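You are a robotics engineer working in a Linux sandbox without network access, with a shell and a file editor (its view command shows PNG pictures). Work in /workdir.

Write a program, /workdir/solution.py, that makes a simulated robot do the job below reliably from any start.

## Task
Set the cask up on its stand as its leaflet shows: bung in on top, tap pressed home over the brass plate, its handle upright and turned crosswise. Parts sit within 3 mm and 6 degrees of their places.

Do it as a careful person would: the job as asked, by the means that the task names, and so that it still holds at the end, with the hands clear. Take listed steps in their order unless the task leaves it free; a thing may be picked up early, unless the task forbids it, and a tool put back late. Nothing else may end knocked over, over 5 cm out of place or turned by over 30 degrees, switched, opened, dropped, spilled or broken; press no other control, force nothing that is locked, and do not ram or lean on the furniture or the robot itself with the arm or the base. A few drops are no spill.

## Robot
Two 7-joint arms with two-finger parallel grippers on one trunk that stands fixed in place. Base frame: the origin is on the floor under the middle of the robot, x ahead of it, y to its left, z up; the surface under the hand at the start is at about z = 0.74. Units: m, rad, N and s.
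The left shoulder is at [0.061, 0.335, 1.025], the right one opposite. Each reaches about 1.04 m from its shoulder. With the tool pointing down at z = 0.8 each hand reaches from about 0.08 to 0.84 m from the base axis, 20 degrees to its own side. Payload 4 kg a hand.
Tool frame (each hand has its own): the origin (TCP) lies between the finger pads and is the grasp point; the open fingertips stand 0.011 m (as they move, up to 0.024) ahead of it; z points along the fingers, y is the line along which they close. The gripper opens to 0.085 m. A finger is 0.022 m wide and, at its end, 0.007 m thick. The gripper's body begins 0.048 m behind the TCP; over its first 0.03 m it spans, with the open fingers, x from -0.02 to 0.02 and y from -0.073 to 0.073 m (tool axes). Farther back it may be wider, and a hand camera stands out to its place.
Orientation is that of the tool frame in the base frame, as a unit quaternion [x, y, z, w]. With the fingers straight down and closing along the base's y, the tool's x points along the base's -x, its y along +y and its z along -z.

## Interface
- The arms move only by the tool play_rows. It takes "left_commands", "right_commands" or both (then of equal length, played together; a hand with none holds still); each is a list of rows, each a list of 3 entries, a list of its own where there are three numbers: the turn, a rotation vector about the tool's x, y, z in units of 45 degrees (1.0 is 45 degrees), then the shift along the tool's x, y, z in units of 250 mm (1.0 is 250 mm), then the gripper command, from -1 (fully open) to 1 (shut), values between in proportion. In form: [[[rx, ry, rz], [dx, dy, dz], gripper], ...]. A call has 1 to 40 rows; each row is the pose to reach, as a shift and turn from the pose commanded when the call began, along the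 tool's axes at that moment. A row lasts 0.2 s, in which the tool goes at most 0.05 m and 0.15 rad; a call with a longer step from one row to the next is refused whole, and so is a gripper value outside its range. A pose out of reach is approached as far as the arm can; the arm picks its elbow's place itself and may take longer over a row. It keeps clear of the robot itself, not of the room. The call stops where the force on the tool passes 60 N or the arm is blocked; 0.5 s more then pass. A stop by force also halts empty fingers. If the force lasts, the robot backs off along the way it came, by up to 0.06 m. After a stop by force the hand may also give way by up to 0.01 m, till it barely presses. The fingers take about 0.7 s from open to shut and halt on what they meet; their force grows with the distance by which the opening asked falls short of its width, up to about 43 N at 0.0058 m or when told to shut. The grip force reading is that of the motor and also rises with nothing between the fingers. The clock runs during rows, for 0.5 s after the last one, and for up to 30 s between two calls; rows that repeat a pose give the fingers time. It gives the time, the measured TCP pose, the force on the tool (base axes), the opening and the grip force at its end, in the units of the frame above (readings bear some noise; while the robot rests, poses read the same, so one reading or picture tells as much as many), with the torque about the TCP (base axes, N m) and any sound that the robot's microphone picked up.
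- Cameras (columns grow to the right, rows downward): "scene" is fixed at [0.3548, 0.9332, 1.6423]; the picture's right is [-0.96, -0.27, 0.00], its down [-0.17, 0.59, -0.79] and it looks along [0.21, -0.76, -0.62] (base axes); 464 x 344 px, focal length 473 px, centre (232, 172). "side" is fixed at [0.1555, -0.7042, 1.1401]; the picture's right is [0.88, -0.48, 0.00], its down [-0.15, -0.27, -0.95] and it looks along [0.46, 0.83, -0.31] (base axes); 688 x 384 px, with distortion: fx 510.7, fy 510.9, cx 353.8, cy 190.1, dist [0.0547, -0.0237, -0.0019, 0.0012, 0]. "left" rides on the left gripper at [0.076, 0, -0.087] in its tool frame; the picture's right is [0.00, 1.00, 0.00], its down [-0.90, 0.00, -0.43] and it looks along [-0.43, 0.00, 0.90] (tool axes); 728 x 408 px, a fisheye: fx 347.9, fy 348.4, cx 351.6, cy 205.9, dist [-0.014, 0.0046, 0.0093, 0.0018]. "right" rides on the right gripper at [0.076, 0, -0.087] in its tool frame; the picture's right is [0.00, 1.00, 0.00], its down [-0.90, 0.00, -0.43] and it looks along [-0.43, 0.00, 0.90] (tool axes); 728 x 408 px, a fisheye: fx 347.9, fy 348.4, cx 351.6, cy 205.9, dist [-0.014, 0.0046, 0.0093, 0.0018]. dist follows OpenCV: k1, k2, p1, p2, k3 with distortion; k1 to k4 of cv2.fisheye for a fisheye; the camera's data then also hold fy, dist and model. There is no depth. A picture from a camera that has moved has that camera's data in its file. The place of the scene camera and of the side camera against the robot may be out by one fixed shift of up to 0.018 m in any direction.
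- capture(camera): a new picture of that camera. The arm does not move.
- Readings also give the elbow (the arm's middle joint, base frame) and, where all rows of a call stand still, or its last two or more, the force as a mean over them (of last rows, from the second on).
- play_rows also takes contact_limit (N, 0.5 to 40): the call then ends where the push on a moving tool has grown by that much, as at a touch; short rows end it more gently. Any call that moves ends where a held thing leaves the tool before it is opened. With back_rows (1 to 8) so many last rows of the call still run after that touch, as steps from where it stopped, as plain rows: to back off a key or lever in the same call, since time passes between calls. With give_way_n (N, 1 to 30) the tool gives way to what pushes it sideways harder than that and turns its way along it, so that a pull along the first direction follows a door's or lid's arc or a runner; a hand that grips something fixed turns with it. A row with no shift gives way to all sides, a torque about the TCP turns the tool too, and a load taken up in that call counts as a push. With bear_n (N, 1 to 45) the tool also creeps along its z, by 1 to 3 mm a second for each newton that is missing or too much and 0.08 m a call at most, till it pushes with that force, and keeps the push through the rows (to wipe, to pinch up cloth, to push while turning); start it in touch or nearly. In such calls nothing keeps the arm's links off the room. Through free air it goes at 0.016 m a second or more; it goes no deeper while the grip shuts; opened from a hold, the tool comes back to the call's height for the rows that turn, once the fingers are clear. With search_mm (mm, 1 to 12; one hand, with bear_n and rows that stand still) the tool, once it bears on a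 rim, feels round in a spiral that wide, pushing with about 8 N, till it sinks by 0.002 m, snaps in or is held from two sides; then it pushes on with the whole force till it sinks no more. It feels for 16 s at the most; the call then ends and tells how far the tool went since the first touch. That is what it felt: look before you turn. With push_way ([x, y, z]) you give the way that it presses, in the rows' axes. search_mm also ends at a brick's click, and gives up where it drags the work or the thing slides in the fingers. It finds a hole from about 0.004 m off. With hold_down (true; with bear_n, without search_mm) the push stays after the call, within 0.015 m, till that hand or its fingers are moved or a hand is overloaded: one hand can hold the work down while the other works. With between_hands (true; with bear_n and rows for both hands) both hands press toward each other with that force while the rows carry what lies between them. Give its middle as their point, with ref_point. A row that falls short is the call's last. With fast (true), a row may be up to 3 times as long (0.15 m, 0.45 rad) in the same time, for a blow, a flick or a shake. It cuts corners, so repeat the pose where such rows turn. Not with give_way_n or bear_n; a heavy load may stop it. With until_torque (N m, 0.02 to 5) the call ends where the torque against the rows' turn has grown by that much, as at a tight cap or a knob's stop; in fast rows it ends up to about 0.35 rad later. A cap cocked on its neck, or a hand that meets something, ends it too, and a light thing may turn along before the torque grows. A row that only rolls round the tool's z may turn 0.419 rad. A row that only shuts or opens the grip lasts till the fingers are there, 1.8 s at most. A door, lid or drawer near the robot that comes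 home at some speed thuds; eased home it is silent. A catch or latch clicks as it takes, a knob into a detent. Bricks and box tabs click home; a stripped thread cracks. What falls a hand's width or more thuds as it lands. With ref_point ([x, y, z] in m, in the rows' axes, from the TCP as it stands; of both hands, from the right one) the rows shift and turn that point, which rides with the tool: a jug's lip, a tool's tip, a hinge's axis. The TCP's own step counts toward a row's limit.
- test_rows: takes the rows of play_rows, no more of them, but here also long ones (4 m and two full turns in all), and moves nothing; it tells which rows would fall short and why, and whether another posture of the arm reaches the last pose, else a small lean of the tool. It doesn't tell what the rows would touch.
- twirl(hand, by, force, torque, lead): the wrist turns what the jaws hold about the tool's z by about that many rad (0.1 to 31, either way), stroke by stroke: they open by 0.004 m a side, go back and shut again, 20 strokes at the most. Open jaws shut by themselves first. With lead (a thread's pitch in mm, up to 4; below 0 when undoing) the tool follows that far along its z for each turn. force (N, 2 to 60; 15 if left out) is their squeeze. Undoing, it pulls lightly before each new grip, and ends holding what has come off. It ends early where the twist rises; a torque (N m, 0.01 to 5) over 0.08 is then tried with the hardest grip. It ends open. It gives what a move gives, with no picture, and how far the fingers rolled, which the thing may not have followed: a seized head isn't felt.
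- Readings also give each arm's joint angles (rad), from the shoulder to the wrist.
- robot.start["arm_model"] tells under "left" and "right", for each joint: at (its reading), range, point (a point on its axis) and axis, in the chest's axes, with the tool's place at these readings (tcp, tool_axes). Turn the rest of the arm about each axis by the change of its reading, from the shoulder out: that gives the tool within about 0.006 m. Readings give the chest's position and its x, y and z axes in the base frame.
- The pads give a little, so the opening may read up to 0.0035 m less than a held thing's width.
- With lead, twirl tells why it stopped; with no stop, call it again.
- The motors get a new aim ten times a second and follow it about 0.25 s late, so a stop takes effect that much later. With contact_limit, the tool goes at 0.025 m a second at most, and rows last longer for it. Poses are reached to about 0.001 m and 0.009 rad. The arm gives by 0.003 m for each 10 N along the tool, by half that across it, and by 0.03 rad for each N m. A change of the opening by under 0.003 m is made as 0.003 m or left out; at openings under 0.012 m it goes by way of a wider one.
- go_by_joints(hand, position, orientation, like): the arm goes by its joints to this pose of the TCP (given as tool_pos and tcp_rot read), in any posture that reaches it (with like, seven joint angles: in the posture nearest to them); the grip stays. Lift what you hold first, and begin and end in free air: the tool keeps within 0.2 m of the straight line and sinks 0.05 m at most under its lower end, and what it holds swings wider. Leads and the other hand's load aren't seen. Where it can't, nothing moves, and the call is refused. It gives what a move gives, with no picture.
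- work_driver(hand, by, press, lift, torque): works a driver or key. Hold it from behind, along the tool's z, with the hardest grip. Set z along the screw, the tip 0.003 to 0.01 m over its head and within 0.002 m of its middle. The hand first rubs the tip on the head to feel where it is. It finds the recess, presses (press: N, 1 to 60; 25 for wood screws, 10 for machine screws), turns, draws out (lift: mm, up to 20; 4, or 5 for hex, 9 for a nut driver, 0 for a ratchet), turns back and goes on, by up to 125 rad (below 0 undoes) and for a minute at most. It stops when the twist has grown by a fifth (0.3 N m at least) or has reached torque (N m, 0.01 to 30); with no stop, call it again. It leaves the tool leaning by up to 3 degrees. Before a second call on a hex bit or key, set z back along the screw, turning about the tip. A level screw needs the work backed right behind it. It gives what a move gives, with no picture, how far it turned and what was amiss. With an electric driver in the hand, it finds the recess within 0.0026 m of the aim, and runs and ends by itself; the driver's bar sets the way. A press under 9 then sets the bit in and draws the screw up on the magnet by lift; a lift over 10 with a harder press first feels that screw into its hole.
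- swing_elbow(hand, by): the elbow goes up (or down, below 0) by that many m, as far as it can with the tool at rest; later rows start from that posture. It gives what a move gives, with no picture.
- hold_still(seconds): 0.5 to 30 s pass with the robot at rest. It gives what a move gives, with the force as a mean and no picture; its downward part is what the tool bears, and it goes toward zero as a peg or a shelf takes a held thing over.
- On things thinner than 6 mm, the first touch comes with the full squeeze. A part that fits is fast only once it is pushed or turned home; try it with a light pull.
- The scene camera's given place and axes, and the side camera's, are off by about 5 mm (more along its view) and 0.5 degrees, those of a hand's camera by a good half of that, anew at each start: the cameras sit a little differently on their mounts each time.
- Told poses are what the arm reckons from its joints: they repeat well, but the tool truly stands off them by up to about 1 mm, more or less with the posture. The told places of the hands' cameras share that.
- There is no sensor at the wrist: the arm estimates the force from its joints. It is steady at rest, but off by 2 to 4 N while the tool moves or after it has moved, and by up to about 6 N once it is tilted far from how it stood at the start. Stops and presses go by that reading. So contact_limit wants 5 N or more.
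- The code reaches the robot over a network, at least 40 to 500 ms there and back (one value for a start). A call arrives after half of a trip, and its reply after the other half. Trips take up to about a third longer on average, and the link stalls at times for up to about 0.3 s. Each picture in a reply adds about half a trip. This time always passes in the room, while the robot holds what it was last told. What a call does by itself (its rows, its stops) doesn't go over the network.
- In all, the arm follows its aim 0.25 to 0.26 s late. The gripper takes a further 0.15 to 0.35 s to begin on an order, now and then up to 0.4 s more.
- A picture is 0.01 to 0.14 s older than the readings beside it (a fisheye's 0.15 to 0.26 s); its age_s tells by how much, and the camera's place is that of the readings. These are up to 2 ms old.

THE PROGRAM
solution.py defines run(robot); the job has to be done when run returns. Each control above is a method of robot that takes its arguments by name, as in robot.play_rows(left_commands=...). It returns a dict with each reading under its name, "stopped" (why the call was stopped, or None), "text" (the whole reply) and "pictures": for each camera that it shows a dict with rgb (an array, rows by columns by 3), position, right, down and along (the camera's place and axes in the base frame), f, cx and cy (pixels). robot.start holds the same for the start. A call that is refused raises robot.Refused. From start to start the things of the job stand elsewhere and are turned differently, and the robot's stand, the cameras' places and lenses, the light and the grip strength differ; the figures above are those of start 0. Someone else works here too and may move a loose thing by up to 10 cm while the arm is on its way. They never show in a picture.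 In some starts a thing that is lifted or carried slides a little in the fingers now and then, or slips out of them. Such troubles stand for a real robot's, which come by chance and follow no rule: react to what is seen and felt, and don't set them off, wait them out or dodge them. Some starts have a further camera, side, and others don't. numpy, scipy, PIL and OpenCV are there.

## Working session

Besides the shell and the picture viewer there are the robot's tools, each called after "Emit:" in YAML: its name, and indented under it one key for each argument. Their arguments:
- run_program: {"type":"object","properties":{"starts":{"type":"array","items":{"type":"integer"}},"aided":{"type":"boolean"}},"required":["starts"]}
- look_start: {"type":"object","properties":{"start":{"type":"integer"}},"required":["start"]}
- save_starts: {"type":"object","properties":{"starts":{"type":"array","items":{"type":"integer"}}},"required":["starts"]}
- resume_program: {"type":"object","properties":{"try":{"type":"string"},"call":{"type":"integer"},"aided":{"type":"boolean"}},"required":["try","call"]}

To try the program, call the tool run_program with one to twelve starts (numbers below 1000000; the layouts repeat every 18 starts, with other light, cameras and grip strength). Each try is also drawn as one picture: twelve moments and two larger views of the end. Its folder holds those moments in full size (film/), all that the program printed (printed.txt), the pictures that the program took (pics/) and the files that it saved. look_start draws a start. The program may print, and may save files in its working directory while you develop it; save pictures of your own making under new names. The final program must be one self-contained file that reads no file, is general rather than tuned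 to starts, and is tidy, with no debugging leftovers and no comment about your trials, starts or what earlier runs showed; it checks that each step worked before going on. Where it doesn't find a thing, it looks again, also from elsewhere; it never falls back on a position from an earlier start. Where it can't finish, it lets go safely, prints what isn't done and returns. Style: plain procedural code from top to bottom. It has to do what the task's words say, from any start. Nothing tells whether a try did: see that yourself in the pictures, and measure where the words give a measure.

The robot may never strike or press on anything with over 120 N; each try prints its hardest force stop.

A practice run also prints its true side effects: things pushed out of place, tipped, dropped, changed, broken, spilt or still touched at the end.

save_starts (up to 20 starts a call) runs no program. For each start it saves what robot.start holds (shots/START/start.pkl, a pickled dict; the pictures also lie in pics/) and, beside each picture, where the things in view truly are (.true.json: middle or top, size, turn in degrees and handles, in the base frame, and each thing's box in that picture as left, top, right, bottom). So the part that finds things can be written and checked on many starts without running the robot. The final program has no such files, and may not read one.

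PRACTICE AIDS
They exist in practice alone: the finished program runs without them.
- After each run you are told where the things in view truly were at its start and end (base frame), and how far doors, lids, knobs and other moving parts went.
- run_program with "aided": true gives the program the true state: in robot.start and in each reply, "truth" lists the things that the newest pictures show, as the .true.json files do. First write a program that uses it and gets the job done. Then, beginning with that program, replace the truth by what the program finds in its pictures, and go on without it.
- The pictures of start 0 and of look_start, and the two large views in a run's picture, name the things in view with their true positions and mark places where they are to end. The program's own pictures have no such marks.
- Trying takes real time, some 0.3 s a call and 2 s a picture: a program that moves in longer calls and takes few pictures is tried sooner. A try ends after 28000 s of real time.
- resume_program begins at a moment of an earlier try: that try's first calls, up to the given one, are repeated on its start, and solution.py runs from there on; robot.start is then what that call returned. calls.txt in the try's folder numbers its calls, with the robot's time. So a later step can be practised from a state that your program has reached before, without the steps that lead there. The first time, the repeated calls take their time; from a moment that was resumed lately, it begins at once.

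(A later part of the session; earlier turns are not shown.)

```bash
cd /workdir; cat src/i_fit.py
```

```text
# ---------------------------------------------------------------- fitting a part

# the points round its aim at which a part is tried in its hole, in mm
PROBES = [(0, 0), (0, 0)] + [(r * np.cos(a), r * np.sin(a)) for r, n in ((0.6, 6), (1.2, 6), (1.8, 8))
                             for a in np.arange(n) * 2 * np.pi / n]
# how a part is felt in: from what depth it is surely in its hole, the lag allowed, the aim past its place
FEEL = {'cradle': (0.0065, 0.004, 0.006), 'tap': (0.0095, 0.004, 0.006),
        'handle': (0.012, 0.0018, -0.0005), 'bung': (0.0045, 0.003, 0.002)}
RIM = 0.076    # the opening at which both fingers meet the cask's rim


def seat(name):
    """A part's place on what bears it."""
    host, place = STEPS[name]
    return world[host] @ place


def misfit(name):
    """How far a part is from its place, in m and degrees."""
    if name == 'bung':
        cosine = world[name][:3, 2] @ seat(name)[:3, 2]
        return apart(world[name], seat(name))[0], np.degrees(np.arccos(np.clip(cosine, -1, 1)))
    return min((apart(world[name] @ twin, seat(name)) for twin in TWINS[kind(name)]), key=lambda off: off[1])


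def is_seated(name):
    """Whether a part sits well within what is allowed; the cask is judged where the other parts join it."""
    off, angle = misfit(name)
    if name in snapped:
        return is_engaged(name)
    if name == 'cask':
        joints = vec((-0.088, 0, 0), (0, 0, 0.054), (0, 0, 0))
        off = np.linalg.norm(apply(world[name], joints) - apply(seat(name), joints), axis=1).max()
    if name == 'bung':
        off = max(off, world[name][2, 3] - seat(name)[2, 3] + 0.0012)
    ease = min(4, setbacks.count(name))
    return off < 0.002 + 0.00015 * ease and angle < 3.5 + 0.3 * ease


def is_engaged(name):
    """Whether a part sticks in its hole, wholly or in part."""
    axis, depth = ENTRY[kind(name)]
    offset = apply(inverse(seat(name)), world[name][:3, 3])
    return (-0.004 < -offset @ axis < depth - 0.002 and np.linalg.norm(np.cross(offset, axis)) < 0.004
            and world[name][:3, :3] @ axis @ (seat(name)[:3, :3] @ axis) > 0.97)


def awaits_press(name):
    """Whether the tap or the bung sticks in its hole, turned as it should be, and is still to be pressed."""
    if name in done or not is_engaged(name):
        return False
    turned = abs((roll(inverse(seat(name)) @ world[name]) + 90) % 180 - 90)
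    return name == 'bung' or name in snapped or turned < 2.6 + 0.3 * min(4, setbacks.count(name))


def measure_in_place(views, name):
    """Measures a part that should be in its hole; it cannot be deeper in than its place."""
    world[name], axis = seat(name), ENTRY[kind(name)][0]
    about = np.abs(axis) * (name in ('tap', 'handle'))
    confirm(views, name, np.diag(np.r_[0.0007 + 0.0025 * np.abs(axis), 0.015 + 0.09 * about]))
    beyond = apply(inverse(seat(name)), world[name][:3, 3]) @ axis
    world[name] = shift(-max(0, beyond) * seat(name)[:3, :3] @ axis) @ world[name]


def tick_off(name):
    done[name] = inverse(world[STEPS[name][0]]) @ world[name]


def check_seat(name):
    """Ticks a part's step off if it sits right, and takes it back if not."""
    tick_off(name)
    if not is_seated(name):
        del done[name]
        raise Trouble('the %s does not sit right' % name)


def inspect():
    """Looks at the cask from three sides, and takes back the step of a part that is off."""
    views = look_round(world['cask'][:3, 3] - 0.04 * world['cask'][:3, 0], 0.24)
    confirm(views, 'plinth', loose(2, 0.5, 0.1, 1))
    confirm(views, 'cask', loose(3, 0.5, 2, 1))
    fitted = [name for name in ('tap', 'handle', 'bung') if name in done]
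    for name in fitted:
        measure_in_place(views, name)
    if 'bung' in fitted:    # it hides its hole, so the cask's roll shows in where it stands
        aside = apply(inverse(world['cask']), world['bung'][:3, 3])[1]
        world['cask'] = world['cask'] @ turn(X, -np.degrees(aside / 0.054))
    for name in fitted + ['cask']:
        check_seat(name)


def entering(hand, twin, out, aside=(0, 0)):
    """The tool pose at which the held part is that far out of its place, and aside (mm) of its line."""
    name, grasp, _ = held[hand]
    axis = ENTRY[kind(name)][0]
    offset = -out * axis + (aside[0] * Y + aside[1] * np.cross(axis, Y)) / 1000
    return seat(name) @ shift(offset) @ twin @ inverse(grasp)


def overlooking(hand, pose):
    """A pose above and beside the given one, from which the fingers do not hide what lies under that."""
    forward = -unit(pose[:3, 0] * (1, 1, 0))
    return drawn_in(hand, shift(0.06 * forward + 0.035 * SIDE[hand] * np.cross(Z, forward) + 0.08 * Z) @ pose)


def stand_by(hand):
    """Brings the other hand to where it sees the held part from the side. Returns whether it got there."""
    helper, target = other(hand), world[held[hand][0]][:3, 3]
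    across = (wrist_yaw(hand, aim[hand]) * SIDE[helper] + 45) % 180 - 45
    asked[helper] = 0.02
    for yaw, tilt, away in product((np.clip(across, 5, 95), 50), (30, 20), (0.2, 0.24)):
        pose = turn(Z, yaw * SIDE[helper]) @ turn(X, -tilt * SIDE[helper]) @ DOWN
        sight = unit(vec(-0.25, -0.7 * SIDE[helper], 1))
        pose = placed(pose, target - apply(pose, vec(0.076, 0, -0.087) + away * sight))
        if room_for(helper, pose) > 0.015:
            way = route(helper, aim[helper], pose)
            if reachable(helper, way, 0.012):
                move(helper, *way)
                return True
    return False


def side_view(hand, host):
    """A picture by the other hand, its place corrected so that it shows the host where this hand saw it."""
    view, known = look(other(hand)), world[host]
    seen = refit([view], host, loose(2, 2, 0.05, 0.05))
    view['told'] = shift(known[:3, 3] - world[host][:3, 3]) @ view['told']
    world[host] = known
    return [view] if seen else []


def line_up(hand, twin):
    """Brings the held part before its hole and measures both, each from two places."""
    name = held[hand][0]
    host, depth = STEPS[name][0], ENTRY[kind(name)][1]
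    travel(hand, overlooking(hand, entering(hand, twin, depth + 0.014)), pace=0.025)
    views = [look(hand)]
    confirm(views, host, loose(3, 1, 1, 2))
    check_grip(hand, views)
    near = entering(hand, twin, depth + 0.014)
    move(hand, *ascent(hand, near, aim[hand][2, 3])[::-1], near, pace=0.015)
    beside = stand_by(hand)
    views.append(look(hand))
    confirm(views, host, loose(2, 1.5, 1, 1))
    check_grip(hand, views[1:] + (side_view(hand, host) if beside else []))
    if snugness(entering(hand, twin, 0), width(hand) + 0.004, [name]) == np.inf:
        raise Trouble('the %s has slid too far in the fingers' % name)


def feel_in(hand, twin, probes):
    """Tries the held part in its hole at one point after another. Returns whether it went in."""
    name = held[hand][0]
    (axis, depth), (sure, lag, past) = ENTRY[kind(name)], FEEL[kind(name)]
    way = seat(name)[:3, :3] @ axis
    for aside in probes:
        start = entering(hand, twin, depth + 0.003, aside)
        move(hand, start, pace=0.005)
        settle(hand, start, 0.00025)
        if advance(hand, way, 0.003 + depth + past, lag) > 0.003 + sure:
            return True
        move(hand, shift(-0.002 * way) @ start, pace=0.005)
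    return False


def back_stop(hand, push=0):
    """Sets a hand's open fingers behind the cask's far rim, braced for that push."""
    frame = level(world['cask']) @ shift(0.075, 0, 0)
    way, asked[hand] = frame[:3, 0], RIM
    for tilt, lean in product((35, 45, 25, 55), (8, 4, 0)):
        pose = frame @ turn(X, -tilt * SIDE[hand]) @ turn(Y, lean) @ DOWN @ shift(-0.011, 0, -0.014)
        behind = shift(0.012 * way) @ pose
        above = route(hand, aim[hand], behind @ shift(0, 0, -0.07))
        if reachable(hand, above + [shift(0.003 * way) @ behind, pose], 0.008):
            move(hand, *above)
            move(hand, behind, pace=0.015)
            if push:
                brace(hand, push * way)
            move(hand, shift(0.004 * way) @ pose, pace=0.008)
            advance(hand, -way, 0.005, 0.002)
            return
    raise Trouble('the %s hand cannot get behind the cask' % hand)


def withdraw(helper):
    """Takes the hand away from behind the cask, its fingers first drawn in off the rim."""
    jaws(helper, RIM - 0.016)
    move(helper, shift(0.012 * world['cask'][:3, 0]) @ tool(helper), pace=0.006)
    move(helper, aim[helper] @ shift(0, 0, -0.07))
    park(helper)


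def insert(hand, twin):
    """Brings the held part into its hole, with the other hand behind the cask if it is the tap."""
    name = held[hand][0]
    snapped.discard(name)
    lift(hand)
    for probes in (PROBES[:4], PROBES[:8], PROBES[8:14], PROBES[14:]):
        line_up(hand, twin)
        if name == 'tap':
            back_stop(other(hand))
        if feel_in(hand, twin, probes):
            return
        if name == 'tap':
            withdraw(other(hand))
        park(other(hand))
        move(hand, entering(hand, twin, ENTRY[kind(name)][1] + 0.014), pace=0.01)
    raise Trouble('the %s does not go into its hole' % name)


def set_right(hand, twin):
    """Turns a held part that is in its hole already to its place, and feels it home."""
    name = held[hand][0]
    axis = ENTRY[kind(name)][0]
    way = seat(name)[:3, :3] @ axis
    if name == 'tap':
        back_stop(other(hand))
    twist = difference(world[name], seat(name) @ twin)
    turned = nudged(world[name], np.r_[0, 0, 0, (twist[3:] @ way) * way]) @ inverse(held[hand][1])
    drive({hand: [nudged(aim[hand], difference(tool(hand), turned))]}, pace=0.005)
    _, lag, past = FEEL[name]
    advance(hand, way, max(0.001, twist[:3] @ way + past), lag)


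def fit_part(name):
    """Takes a part and puts it into its place, or sets it right where it is in its hole already."""
    host, engaged = STEPS[name][0], name in ('tap', 'handle') and is_engaged(name)
    goals = [seat(name) @ twin for twin in TWINS[kind(name)]]
    if engaged:
        goals = [min(goals, key=lambda goal: apart(goal, world[name])[1])]
    plan = choose_grasp(name, goals, 90 if kind(name) == 'cradle' else 5)
    if not plan and engaged:
        doubted.update((host, name))
        raise Trouble('there is no way to take the %s' % name)
    if not plan:
        set_aside(name)
        return
    hand, twin = plan[0], inverse(seat(name)) @ plan[4]
    pick(name, *plan[:4])
    (set_right if engaged else insert)(hand, twin)
    drive({hand: [tool(hand)]}, pace=0.003)
    if name == 'tap':
        withdraw(other(hand))
    park(other(hand))
    views = [let_go(hand)]
    above = ascent(hand, aim[hand], aim[hand][2, 3] + 0.03)
    move(hand, *above, overlooking(hand, shift(0, 0, -0.04) @ aim[hand]), pace=0.025)
    views.append(look(hand))
    for thing in ['plinth'] + ['cask'] * ('cask' in done) + ['tap'] * (name == 'handle'):
        confirm(views, thing, loose(2, 0.5, 0.1 if thing == 'plinth' else 2, 1))
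    measure_in_place(views, name)
    if name not in PRESSED:
        check_seat(name)
    elif not awaits_press(name):
        raise Trouble('the %s is not well in its hole' % name)


# ---------------------------------------------------------------- pressing home

def onward(hand, anchor, way, step):
    """The next aim of a pressing hand: a step further along the way, and back toward the anchor's line."""
    twist = 0.7 * difference(tool(hand), anchor)
    twist[:3] += (step - twist[:3] @ way) * way
    return nudged(aim[hand], twist)


def close_in(anchors, step):
    """Moves both hands a step toward each other, and together toward the cask's place. Returns how far off it was."""
    way = level(world['cask'])[:3, 0]
    off = (apply(seat('cask'), -0.0172 * X) - (tool('left')[:3, 3] + tool('right')[:3, 3]) / 2) @ way
    drive({hand: [onward(hand, anchors[hand], way, np.clip(0.6 * off, -0.001, 0.001) - step * side)]
           for hand, side in SIDE.items()}, pace=0.001)
    return abs(off)


def squeeze_tap():
    """Closes both hands in on the tap and the cask till the tap snaps or they can no more, and eases off."""
    way = level(world['cask'])[:3, 0]
    anchors = {hand: tool(hand) for hand in SIDE}
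    for step in range(45):
        yielding = close_in(anchors, 0.002) > 0.004 and step > 8
        slipped = (tool('left')[:3, 3] - tool('right')[:3, 3]) @ way < 0.195
        if 'tap' in snapped or now['stopped'] and not lost_touch() or yielding or slipped or squeeze() > 48:
            break
    drive({hand: [shift(-0.002 * side * way) @ tool(hand)] for hand, side in SIDE.items()}, pace=0.003)
    for _ in range(0 if slipped else 8):
        if close_in(anchors, 0) < 0.001:
            break
    drive({hand: [tool(hand)] for hand in SIDE}, pace=0.003)


def reach_for_tap():
    """Brings the right hand's shut fingers before the tap. Returns the pose in which they would touch it.

    One corner of the fingertips leads and meets the middle of the tap's end, so that the push cannot twist it.
    """
    frame = placed(level(world['cask']), apply(world['tap'], -0.029 * X))
    corner = turn(Y, -5) @ DOWN @ turn(Z, 5) @ shift(0.011, -0.007, -finger_reach(0))
    asked['right'] = 0
    for spin, tilt in product((180, 0), np.roll((20, 12, 45, 28), -(setbacks.count('tap') // 2))):
        pose = frame @ turn(X, tilt) @ corner @ turn(Z, spin)
        before = shift(-0.012 * frame[:3, 0]) @ pose
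        above = route('right', aim['right'], before @ shift(0, 0, -0.06))
        if reachable('right', above + [before, pose]):
            move('right', *above)
            move('right', before, pace=0.015)
            if brace('right', -45 * frame[:3, 0]) < 10 + 0.3 * setbacks.count('tap'):
                return pose
    raise Trouble('the right hand cannot get before the tap')


def press_tap():
    """Presses the tap home with the right hand's shut fingers while the left holds the cask against it."""
    way = level(world['cask'])[:3, 0]
    doubted.update(('cask', 'tap'))
    pose = reach_for_tap()
    back_stop('left', 45)
    settle('right', shift(-0.004 * way) @ pose, 0.0005)
    advance('right', way, 0.012, 0.003)
    squeeze_tap()
    move('right', shift(-0.012 * way) @ tool('right'), pace=0.006)
    withdraw('left')
    move('right', aim['right'] @ shift(0, 0, -0.07))
    park('right')
    world['cask'] = placed(world['cask'], seat('cask')[:3, 3])
    if 'tap' not in snapped and setbacks.count('tap') < 10:
        raise Trouble('the tap has not snapped home')
    doubted.difference_update(('cask', 'tap'))


def press_bung():
    """Presses the bung home with a hand's shut fingers."""
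    hand = min(SIDE, key=lambda h: apart(aim[h], world['bung'])[0])
    top = apply(world['bung'], 0.0148 * Z)
    pose = shift(top + finger_reach(0) * Z) @ turn(Z, 20 * SIDE[hand]) @ DOWN
    asked[hand] = 0
    park(other(hand))
    travel(hand, shift(0, 0, 0.03) @ pose)
    move(hand, shift(0, 0, 0.004) @ pose, pace=0.01)
    anchor, enough = tool(hand), force(hand)[2] + (44 if 'bung' in setbacks else 32)
    for _ in range(18):
        if not drive({hand: [onward(hand, anchor, -Z, 0.003)]}, pace=0.0015) or force(hand)[2] > enough:
            break
    move(hand, tool(hand), shift(0, 0, 0.04) @ pose, pace=0.006)
    world['bung'] = seat('bung')
    tick_off('bung')
```

```bash
cd /workdir; cat src/h_grasp.py; cat src/c_vision.py
```

```text
# ---------------------------------------------------------------- taking a part

# where the pads can take a part: the closing axis, the point between them and the width there
GRIPS = {
    'cradle': [(X, (0, 0, -0.006), 0.012), (Z, (0, 0, -0.011), 0.04)],
    'tap': [(Y, (-0.018, 0, 0), 0.022), (Z, (-0.018, 0, 0), 0.022), (X, (0, 0, 0), 0.058)],
    'handle': [(Y, (0, 0, 0.0162), 0.0355), (X, (0, 0, 0.0162), 0.0126), (Z, (0, 0, 0.0003), 0.0491),
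               (Y, (0, 0, -0.012), 0.0094)],
    'bung': [(turn(Z, angle)[:3, 0], (0, 0, 0.0063), 0.032) for angle in range(0, 180, 15)] + [(Z, (0, 0, 0), 0.029)],
}


def awkwardness(hand, poses):
    """A cost for holding the hand in each of these poses; infinite beyond the arm's range."""
    fingers = poses[..., :3, 2]
    arm = poses[..., :3, 3] - 0.31 * fingers - shoulder(hand)
    length = np.linalg.norm(arm, axis=-1)
    cosine = np.clip((length ** 2 + 0.314 ** 2 - 0.421 ** 2) / (2 * 0.314 * length), -1, 1)[..., None]
    forearm = cosine * unit(arm) + np.sqrt(1 - cosine ** 2) * unit(unit(arm) * unit(arm)[..., 2:] - Z)
    bend, lean = (np.degrees(np.arccos(np.clip((fingers * way).sum(-1), -1, 1))) for way in (forearm, -Z))
    yaw = wrist_yaw(hand, poses) * SIDE[hand]
    cost = ((lean / 30) ** 2 + np.maximum(0, np.abs(yaw - 100) - 85) / 40 + np.maximum(0, bend - 85) / 10
            + 4 * np.maximum(0, SIDE[hand] * (0.2 - poses[..., 1, 3])) + 40 * np.maximum(0, length - 0.68))
    return np.where((lean < 62) & (yaw > -25) & (yaw < 245) & (bend < 112) & (length < 0.73), cost, np.inf)


@cache
def grip_frames(name):
    """The ways to point a hand at a part: tool axes at the point between the pads, and the width there."""
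    frames, spans = [], []
    for axis, middle, span in GRIPS[kind(name)]:
        for closing in (axis, -axis):
            for angle in np.add.outer((0, 90, 180, 270), (0, 10, 20, 30, 45, 60, 70, 80)).ravel():
                fingers = apply(turn(closing, angle), X if axis[2] else Z)
                frames.append(shift(middle))
                frames[-1][:3, :3] = np.c_[np.cross(closing, fingers), closing, fingers]
                spans.append(span)
    return np.array(frames), spans


def snugness(pose, opening, ignore=()):
    """The tightness of a hand's way in to a pose, along its fingers."""
    return tightness(*[gaps(pose @ shift(0, 0, -back), opening, ignore) for back in (0, 0.015, 0.035)])


def remaining_effort(name, pose):
    """A cost for having to take a part from that pose to its place."""
    frames, spans = grip_frames(name)
    starts, ends = pose @ frames, np.array([seat(name) @ twin for twin in TWINS[kind(name)]])[:, None] @ frames
    costs = np.min([awkwardness(hand, starts) + awkwardness(hand, ends).min(0) for hand in SIDE], 0)
    costs[np.abs(starts[:, 2, 1]) > 0.3] = np.inf
    for index in np.argsort(costs)[:6]:
        hold = starts[index] @ shift(0, 0, -finger_reach(spans[index]))
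        if costs[index] < 9 and snugness(hold, spans[index] + 0.008, [name, 'board']) < np.inf:
            return costs[index]
    return min(9, costs.min() + 3)


def grip_options(name, frame, span):
    """The clear ways to take a part along a grip frame: cost, tool pose in the part's frame, opening."""
    options = []
    for depth in (0.009, 0.006, 0.003):
        for aside in (0, 0.004, -0.004, 0.0075, -0.0075) if kind(name) != 'bung' else (0,):
            hold = frame @ shift(aside, 0, depth - finger_reach(span))
            for margin in (0.008, 0.004):
                cost = snugness(world[name] @ hold, span + 2 * margin)
                if cost < np.inf:
                    options.append((cost + 150 * (0.009 - depth) + 60 * abs(aside), hold, span + 2 * margin))
                if cost < 0.5:
                    break
    return options


def choose_grasp(name, goals, best_yaw=None):
    """The best grasp that takes a part to one of the goals: hand, grasp, width, opening, goal; or None.

    With best_yaw the goals are its place; without, it is to be taken up again from there.
    """
    (frames, spans), options, queue = grip_frames(name), {}, []
    ends = np.array(goals)[:, None] @ frames
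    later = vec(*[remaining_effort(name, goal) if best_yaw is None else 0 for goal in goals])[:, None]
    for hand in SIDE:
        costs = awkwardness(hand, world[name] @ frames) + awkwardness(hand, ends) + later
        costs += 0.4 * setbacks.count(due()) * chance.random(costs.shape)
        if best_yaw is not None:
            costs += np.abs(wrist_yaw(hand, ends) * SIDE[hand] - best_yaw) / 50
        queue += [(costs[k, index], chance.random(), hand, index, goals[k], None)
                  for k, index in np.argwhere(np.isfinite(costs))]
    heapq.heapify(queue)
    tests = 0
    while queue and tests < 30 and len(options) < 120:
        cost, _, hand, index, goal, option = heapq.heappop(queue)
        frame, span = frames[index], spans[index]
        if option is None:
            if index not in options:
                options[index] = grip_options(name, frame, span)
            best = np.inf
            for candidate in sorted(options[index], key=lambda o: o[0]):
                if candidate[0] < best:
                    total = candidate[0] + snugness(goal @ candidate[1], span + 0.008, [name])
                    if total < best:
                        best, option = total, candidate
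            if option is not None:
                heapq.heappush(queue, (cost + best, chance.random(), hand, index, goal, option))
        else:
            tests += 1
            _, hold, opening = option
            taking, leaving, back = world[name] @ hold, goal @ hold, shift(0, 0, -0.06)
            way = [taking, shift(0, 0, 0.06) @ taking, leaving @ back, leaving, leaving @ back]
            if reachable(hand, route(hand, aim[hand], taking @ back) + way, 0.04):
                return hand, inverse(hold), span, opening, goal
    return None


def confirm(views, name, freedom):
    """Corrects a part's pose from pictures, or reports that it is no longer where they should show it."""
    if not refit(views, name, freedom) and points_shown(views, name) > 20:
        doubted.add(name)
        raise Trouble('the %s is not where it was' % name)


def check_neighbours(view, name):
    """Makes sure that the other loose parts in the picture have stayed where they were."""
    for neighbour in STEPS:
        near = np.linalg.norm(world[neighbour][:3, 3] - world[name][:3, 3]) < 0.2
        if near and neighbour != name and neighbour not in done:
            if points_shown([view], neighbour) > 40:
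                before = world[neighbour]
                if not refit([view], neighbour, loose(2, 0.3, 0.3, 3), 0.35):
                    doubted.add(neighbour)
                    raise Trouble('the %s is not where it was' % neighbour)
                world[neighbour] = before


def pick(name, hand, grasp, span, opening):
    """Takes hold of a part as planned."""
    planned = world[name]
    park(other(hand))
    asked[hand] = opening
    travel(hand, planned @ inverse(grasp) @ shift(0, 0, -0.05))
    views = [look(hand)]
    confirm(views, name, loose(3, 0.5, 1, 4))
    check_neighbours(views[0], name)
    target = world[name] @ inverse(grasp)
    if apart(planned, world[name])[0] > 0.008 or snugness(target, opening) == np.inf:
        raise Trouble('the %s stands a little otherwise than planned' % name)
    move(hand, target @ shift(0, 0, -0.035), target, pace=0.015)
    views.append(look(hand))
    confirm(views, name, loose(1, 1, 0.5, 2))
    settle(hand, world[name] @ inverse(grasp), 0.0005)
    slack = difference(grasp, inverse(tool(hand)) @ world[name])
    jaws(hand, 0)
    if abs(width(hand) - span) > 0.004:
        doubted.add(name)
        raise Trouble('the fingers did not close on the %s' % name)
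    held[hand] = name, nudged(grasp, slack * (1, 0, 1, 0, 1, 0)), span


def lift(hand):
    move(hand, shift(0, 0, 0.035) @ aim[hand], pace=0.01)


def check_grip(hand, views):
    """Measures how the held part sits between the pads, from pictures taken as the hand now stands."""
    name, _, span = held[hand]
    expected, axes = world[name], block_diag(*[tool(hand)[:3, :3]] * 2)
    firm = np.diag([0.0004, 0.0003, 0.0004, 0.004, 0.012, 0.004])
    slack = np.diag([0.0005 if len(views) == 1 else 0.003, 0.0004, 0.003, 0.006, 0.06, 0.006])
    best = fit(views, {name: axes @ firm}, (3, 2, 2))[name] + (0.1 if len(views) == 1 else -0.05), world[name]
    for x, z, angle in product((0, -0.005, 0.005), (0, 0.004, 0.008, -0.004), (0, -0.2, 0.2)):
        if best[0] > 0.86:
            break
        world[name] = nudged(expected, axes @ vec(x, 0, z, 0, angle, 0))
        support = fit(views, {name: axes @ slack}, (8, 5, 3, 2, 2))[name] - 0.02 * np.count_nonzero((x, z, angle))
        best = max(best, (support, world[name]), key=lambda result: result[0])
    world[name] = best[1] if best[0] > 0.5 else expected
    held[hand] = name, inverse(tool(hand)) @ world[name], span


def let_go(hand):
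    """Opens the fingers a little and draws the hand back along them. Returns a picture from there."""
    span = held.pop(hand)[2]
    jaws(hand, span + 0.009)
    move(hand, tool(hand) @ shift(0, 0, -0.015), pace=0.008)
    move(hand, aim[hand] @ shift(0, 0, -0.035), pace=0.02)
    return look(hand)


def advance(hand, way, length, lag=0.004):
    """Feels the hand along a way in short steps, till it lags behind its aim. Returns how far it went."""
    start, start_aim = tool(hand)[:3, 3], aim[hand]
    for sent in np.linspace(0, length, 1 + int(np.ceil(length / 0.004)))[1:]:
        if not drive({hand: [shift(sent * way) @ start_aim]}, pace=0.002):
            raise Trouble('the %s arm was stopped: %s' % (hand, now['stopped']))
        gone = (tool(hand)[:3, 3] - start) @ way
        if sent - gone > lag:
            break
    return gone


def free_spot(name):
    """A roomy place on the board, not far from the part."""
    grid = np.stack(np.meshgrid(np.arange(-0.11, 0.12, 0.01), np.arange(-0.33, 0.34, 0.01), [0.012]), -1).reshape(-1, 3)
    spots = apply(world['board'], grid)
    room = np.min([box_distance(grid, *fixture) for fixture in FIXTURES]
                  + [distance(thing, apply(inverse(pose), spots)) - 0.02 * (thing in ('plinth', 'cask'))
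                     for thing, pose in world.items() if thing not in (name, 'board')], 0)
    away = np.linalg.norm(spots - world[name][:3, 3], axis=1) + np.abs(spots[:, 0] - 0.5)
    return spots[np.argmax(np.minimum(room, SIZE[kind(name)] + 0.03) - 0.04 * away)] - 0.007 * Z


def resting_poses(name, rest):
    """The poses in which a part can lie in that way on a free spot."""
    spot = free_spot(name) + rest[1] * Z
    return [placed(turn(Z, yaw) @ rest[0] @ twin, spot) for yaw in range(0, 360, 30) for twin in TWINS[kind(name)][:2]]


def put_down(hand, goal):
    """Sets the held part down in that pose."""
    name = held[hand][0]
    travel(hand, shift(0, 0, 0.03) @ goal @ inverse(held[hand][1]), pace=0.025)
    check_grip(hand, [look(hand)])
    above = shift(0, 0, 0.005) @ goal @ inverse(held[hand][1])
    move(hand, above, pace=0.01)
    settle(hand, above, 0.0006)
    advance(hand, -Z, 0.012, 0.002)
    views = [let_go(hand)]
    world[name] = placed(goal, (*world[name][:2, 3], goal[2, 3]))
    confirm(views, name, loose(3, 0.5, 2, 4))


def put_away(hand):
    """Sets the held part down on a free spot, in the handiest way that its grasp allows."""
    name, grasp, _ = held[hand]
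    for rest in RESTS[kind(name)]:
        goals = resting_poses(name, rest)
        costs = [awkwardness(hand, goal @ inverse(grasp)) for goal in goals]
        for index in np.argsort(costs)[:12]:
            pose = goals[index] @ inverse(grasp)
            if costs[index] + snugness(pose, width(hand) + 0.008, [name]) < np.inf:
                if reachable(hand, route(hand, aim[hand], pose)):
                    put_down(hand, goals[index])
                    return
    raise Trouble('there is no place to put the %s down' % name)


def set_aside(name):
    """Moves a part to a free spot, as nearly upright as one grasp allows; or else the part that hems it in."""
    neighbours = sorted((np.linalg.norm(world[part][:3, 3] - world[name][:3, 3]), part)
                        for part in STEPS if part not in done and part != 'cask')
    for part in [part for away, part in neighbours if away < 0.1]:
        rests = RESTS[kind(part)]
        if part == 'handle' and world[part][2, 2] < 0.9:    # it stands badly on its stem, so laying it flat comes first
            rests = rests[1::-1] + rests[2:]
        for rest in rests:
            plan = choose_grasp(part, resting_poses(part, rest))
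            if plan:
                setbacks.append(due())
                pick(part, *plan[:4])
                lift(plan[0])
                put_down(plan[0], plan[4])
                return
    doubted.add(name)
    raise Trouble('there is no way to take the %s' % name)
# ---------------------------------------------------------------- pictures

def make_view(hand, picture, hands):
    """A hand camera's picture with all that is needed to measure in it (hands: told pose and opening)."""
    told = np.eye(4)
    u, _, v = np.linalg.svd(np.stack([picture['right'], picture['down'], picture['along']], 1))
    told[:3, :3], told[:3, 3] = u @ v, picture['position']
    image = cv2.GaussianBlur(np.asarray(picture['rgb'], np.float32), (0, 0), 0.6)
    return {'hand': hand, 'told': told, 'hands': hands, 'image': image,
            'carried': {name: world[name] for name, _, _ in held.values()},
            'focal': vec(picture['f'], picture['fy']), 'centre': vec(picture['cx'], picture['cy']),
            'dist': vec(*picture['dist'])}


def camera(view):
    return shift(bias[view['hand']]) @ view['told'] @ mount[view['hand']]


def project(view, points):
    local = apply(inverse(camera(view)), points)
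    across = np.hypot(local[..., 0], local[..., 1]) + 1e-12
    angle = np.arctan2(across, local[..., 2])
    square, k = np.minimum(angle, 1.3) ** 2, view['dist']
    angle = angle * (1 + square * (k[0] + square * (k[1] + square * (k[2] + square * k[3]))))
    return local[..., :2] * (angle / across)[..., None] * view['focal'] + view['centre']


def in_frame(view, pixels):
    rows, columns = view['image'].shape[:2]
    return ((pixels > 3).all(-1) & (pixels < (columns - 4, rows - 4)).all(-1)
            & (np.linalg.norm((pixels - view['centre']) / view['focal'], axis=-1) < 1.02))


def behind_hand(view, hand, points):
    """Which points that hand hides."""
    pose, opening = view['hands'][hand]
    to_tool = inverse(shift(bias[hand]) @ pose)
    start = apply(to_tool, camera(view)[:3, 3])
    ways = apply(to_tool, points) - start + 1e-9
    boxes = np.delete(hand_boxes(opening), [1, 2, 3] if hand == view['hand'] else [], 0)
    reach = np.sort([(boxes[:, 0] + side * (boxes[:, 1] + 0.0005) - start) / ways[:, None] for side in (1, -1)], 0)
    enter, leave = reach[0].max(2), reach[1].min(2)
    return ((enter < leave) & (enter > 0) & (enter < 0.995)).any(1)


def in_sight(view, points, name=None):
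    """Which points are in the picture, hidden neither by a hand nor by another part."""
    eye = camera(view)[:3, 3]
    free = in_frame(view, project(view, points))
    for hand, (pose, _) in view['hands'].items():
        if np.linalg.norm(pose[:3, 3] - eye) < 0.35:
            free &= ~behind_hand(view, hand, points)
    ways = unit(eye - points)
    for thing, pose in {**world, **view['carried']}.items():
        size, along = SIZE[kind(thing)], np.maximum(0, ((pose[:3, 3] - points) * ways).sum(1))
        near = free & (np.linalg.norm(points + along[:, None] * ways - pose[:3, 3], axis=1) < size + 0.003)
        if thing != name and near.any():
            steps = np.geomspace(0.002, 0.05, 10)
            if size < 0.1:
                steps = np.maximum(0.002, along[near, None] + np.linspace(-1, 1, 21) * size)
            rays = apply(inverse(pose), points[near, None] + ways[near, None] * steps[..., None])
            free[near] = (distance(thing, rays) > np.minimum(0.001, 0.1 * steps - 0.0008)).all(1)
    return free


def visible_outline(view, name, pose):
    points, tangents = outline(name, apply(inverse(pose), camera(view)[:3, 3]))
    points, tangents = apply(pose, points), tangents @ pose[:3, :3].T
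    free = in_sight(view, points, name)
    return points[free], tangents[free]


def points_shown(views, name):
    """How many points of a part's outline the pictures should show."""
    return sum(len(visible_outline(view, name, world[name])[0]) for view in views)


def normals_at(view, points, tangents):
    pixels = project(view, points)
    along = unit(project(view, points + 0.0002 * tangents) - pixels)
    return pixels, along[:, ::-1] * (1, -1)


def match_edges(view, points, tangents, span):
    """For each point the offset (px, along its normal) of the best edge within span, and its strength."""
    pixels, normals = normals_at(view, points, tangents)
    offsets = np.arange(-span - 1.5, span + 1.6, 0.5)
    profile = 0
    for aside in (-1.5, 0, 1.5):
        line = (pixels + aside * normals[:, ::-1] * (1, -1))[:, None] + normals[:, None] * offsets[:, None]
        line = line.astype(np.float32)
        profile += cv2.remap(view['image'], line[..., 0], line[..., 1], cv2.INTER_CUBIC,
                             borderMode=cv2.BORDER_REPLICATE) / 3
    slope = np.linalg.norm(profile[:, 2:] - profile[:, :-2], axis=2)
    contrast = slope / (profile[:, 1:-1].mean(2) + 40)
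    middle = slope[:, 1:-1]
    peaks = (middle >= slope[:, :-2]) & (middle > slope[:, 2:])
    offsets = offsets[2:-2]
    merit = peaks * np.minimum(contrast[:, 1:-1], 0.25) * np.exp(-0.7 * (offsets / span) ** 2)
    best, row = merit.argmax(1), np.arange(len(points))
    before, at, after = slope[row, best], slope[row, best + 1], slope[row, best + 2]
    fine = np.clip(0.25 * (before - after) / np.minimum(before - 2 * at + after, -1e-6), -0.25, 0.25)
    strength = np.clip((contrast[row, best + 1] - 0.025) / 0.06, 0, 1) * peaks[row, best]
    return pixels, normals, offsets[best] + fine, strength


def fit(views, freedom, spans=(7, 5, 3, 2, 2), remount=None):
    """Moves parts in world till their outlines lie on the pictures' edges.

    freedom gives for each part a matrix whose columns are the twists by which it may be off.
    With remount, that hand's camera mount is corrected too. Returns for each part the share
    of its visible outline that lies on an edge.
    """
    names = list(freedom)
    sigma = block_diag(*freedom.values(), loose(4, 4, 0.4, 0.4))
    moved, support = np.zeros(len(sigma)), {}
    if remount:
        moved[-6:] = np.linalg.solve(sigma[-6:, -6:], difference(np.eye(4), mount[remount]))
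    for span in spans:
        rows, misses, weights = [], [], []
        hits = {name: [] for name in names}
        for view in views:
            eye = camera(view)
            for index, name in enumerate(names):
                points, tangents = visible_outline(view, name, world[name])
                if len(points) < 4:
                    continue
                pixels, normals, offset, strength = match_edges(view, points, tangents, span)
                pull = np.stack([((project(view, points + 1e-5 * a) - pixels) * normals).sum(1) / 1e-5
                                 for a in (X, Y, Z)], 1)
                row = np.zeros((len(points), len(sigma)))
                row[:, 6 * index:6 * index + 6] = np.c_[pull, np.cross(points - world[name][:3, 3], pull)]
                if view['hand'] == remount:
                    row[:, -6:] = -np.c_[pull @ eye[:3, :3], np.cross(points - eye[:3, 3], pull) @ eye[:3, :3]]
                rows.append(row @ sigma)
                misses.append(offset)
                weights.append(strength)
                hits[name].append(strength * (np.abs(offset) < 1.5))
        support = {n: np.concatenate(h).sum() / max(20, sum(map(len, h))) if h else 0.0 for n, h in hits.items()}
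        if not rows:
            break
        rows, misses, weights = np.vstack(rows), np.concatenate(misses), np.concatenate(weights)
        step = np.zeros(len(sigma))
        for scale in (span, span / 2, span / 3, span / 4):
            weighted = rows.T * weights / (1 + ((misses - rows @ step) / scale) ** 2) ** 2
            step = np.linalg.solve(weighted @ rows + np.eye(len(sigma)), weighted @ misses - moved)
        moved += step
        step = sigma @ step
        for index, name in enumerate(names):
            world[name] = nudged(world[name], step[6 * index:6 * index + 6])
        if remount:
            mount[remount] = nudged(mount[remount], step[-6:])
    return support


def loose(across, height, tilt, yaw):
    """How far a part may be off: across and up (mm), tilted and turned (degrees)."""
    return np.diag(np.r_[vec(across, across, height) / 1000, np.radians([tilt, tilt, yaw])])
```

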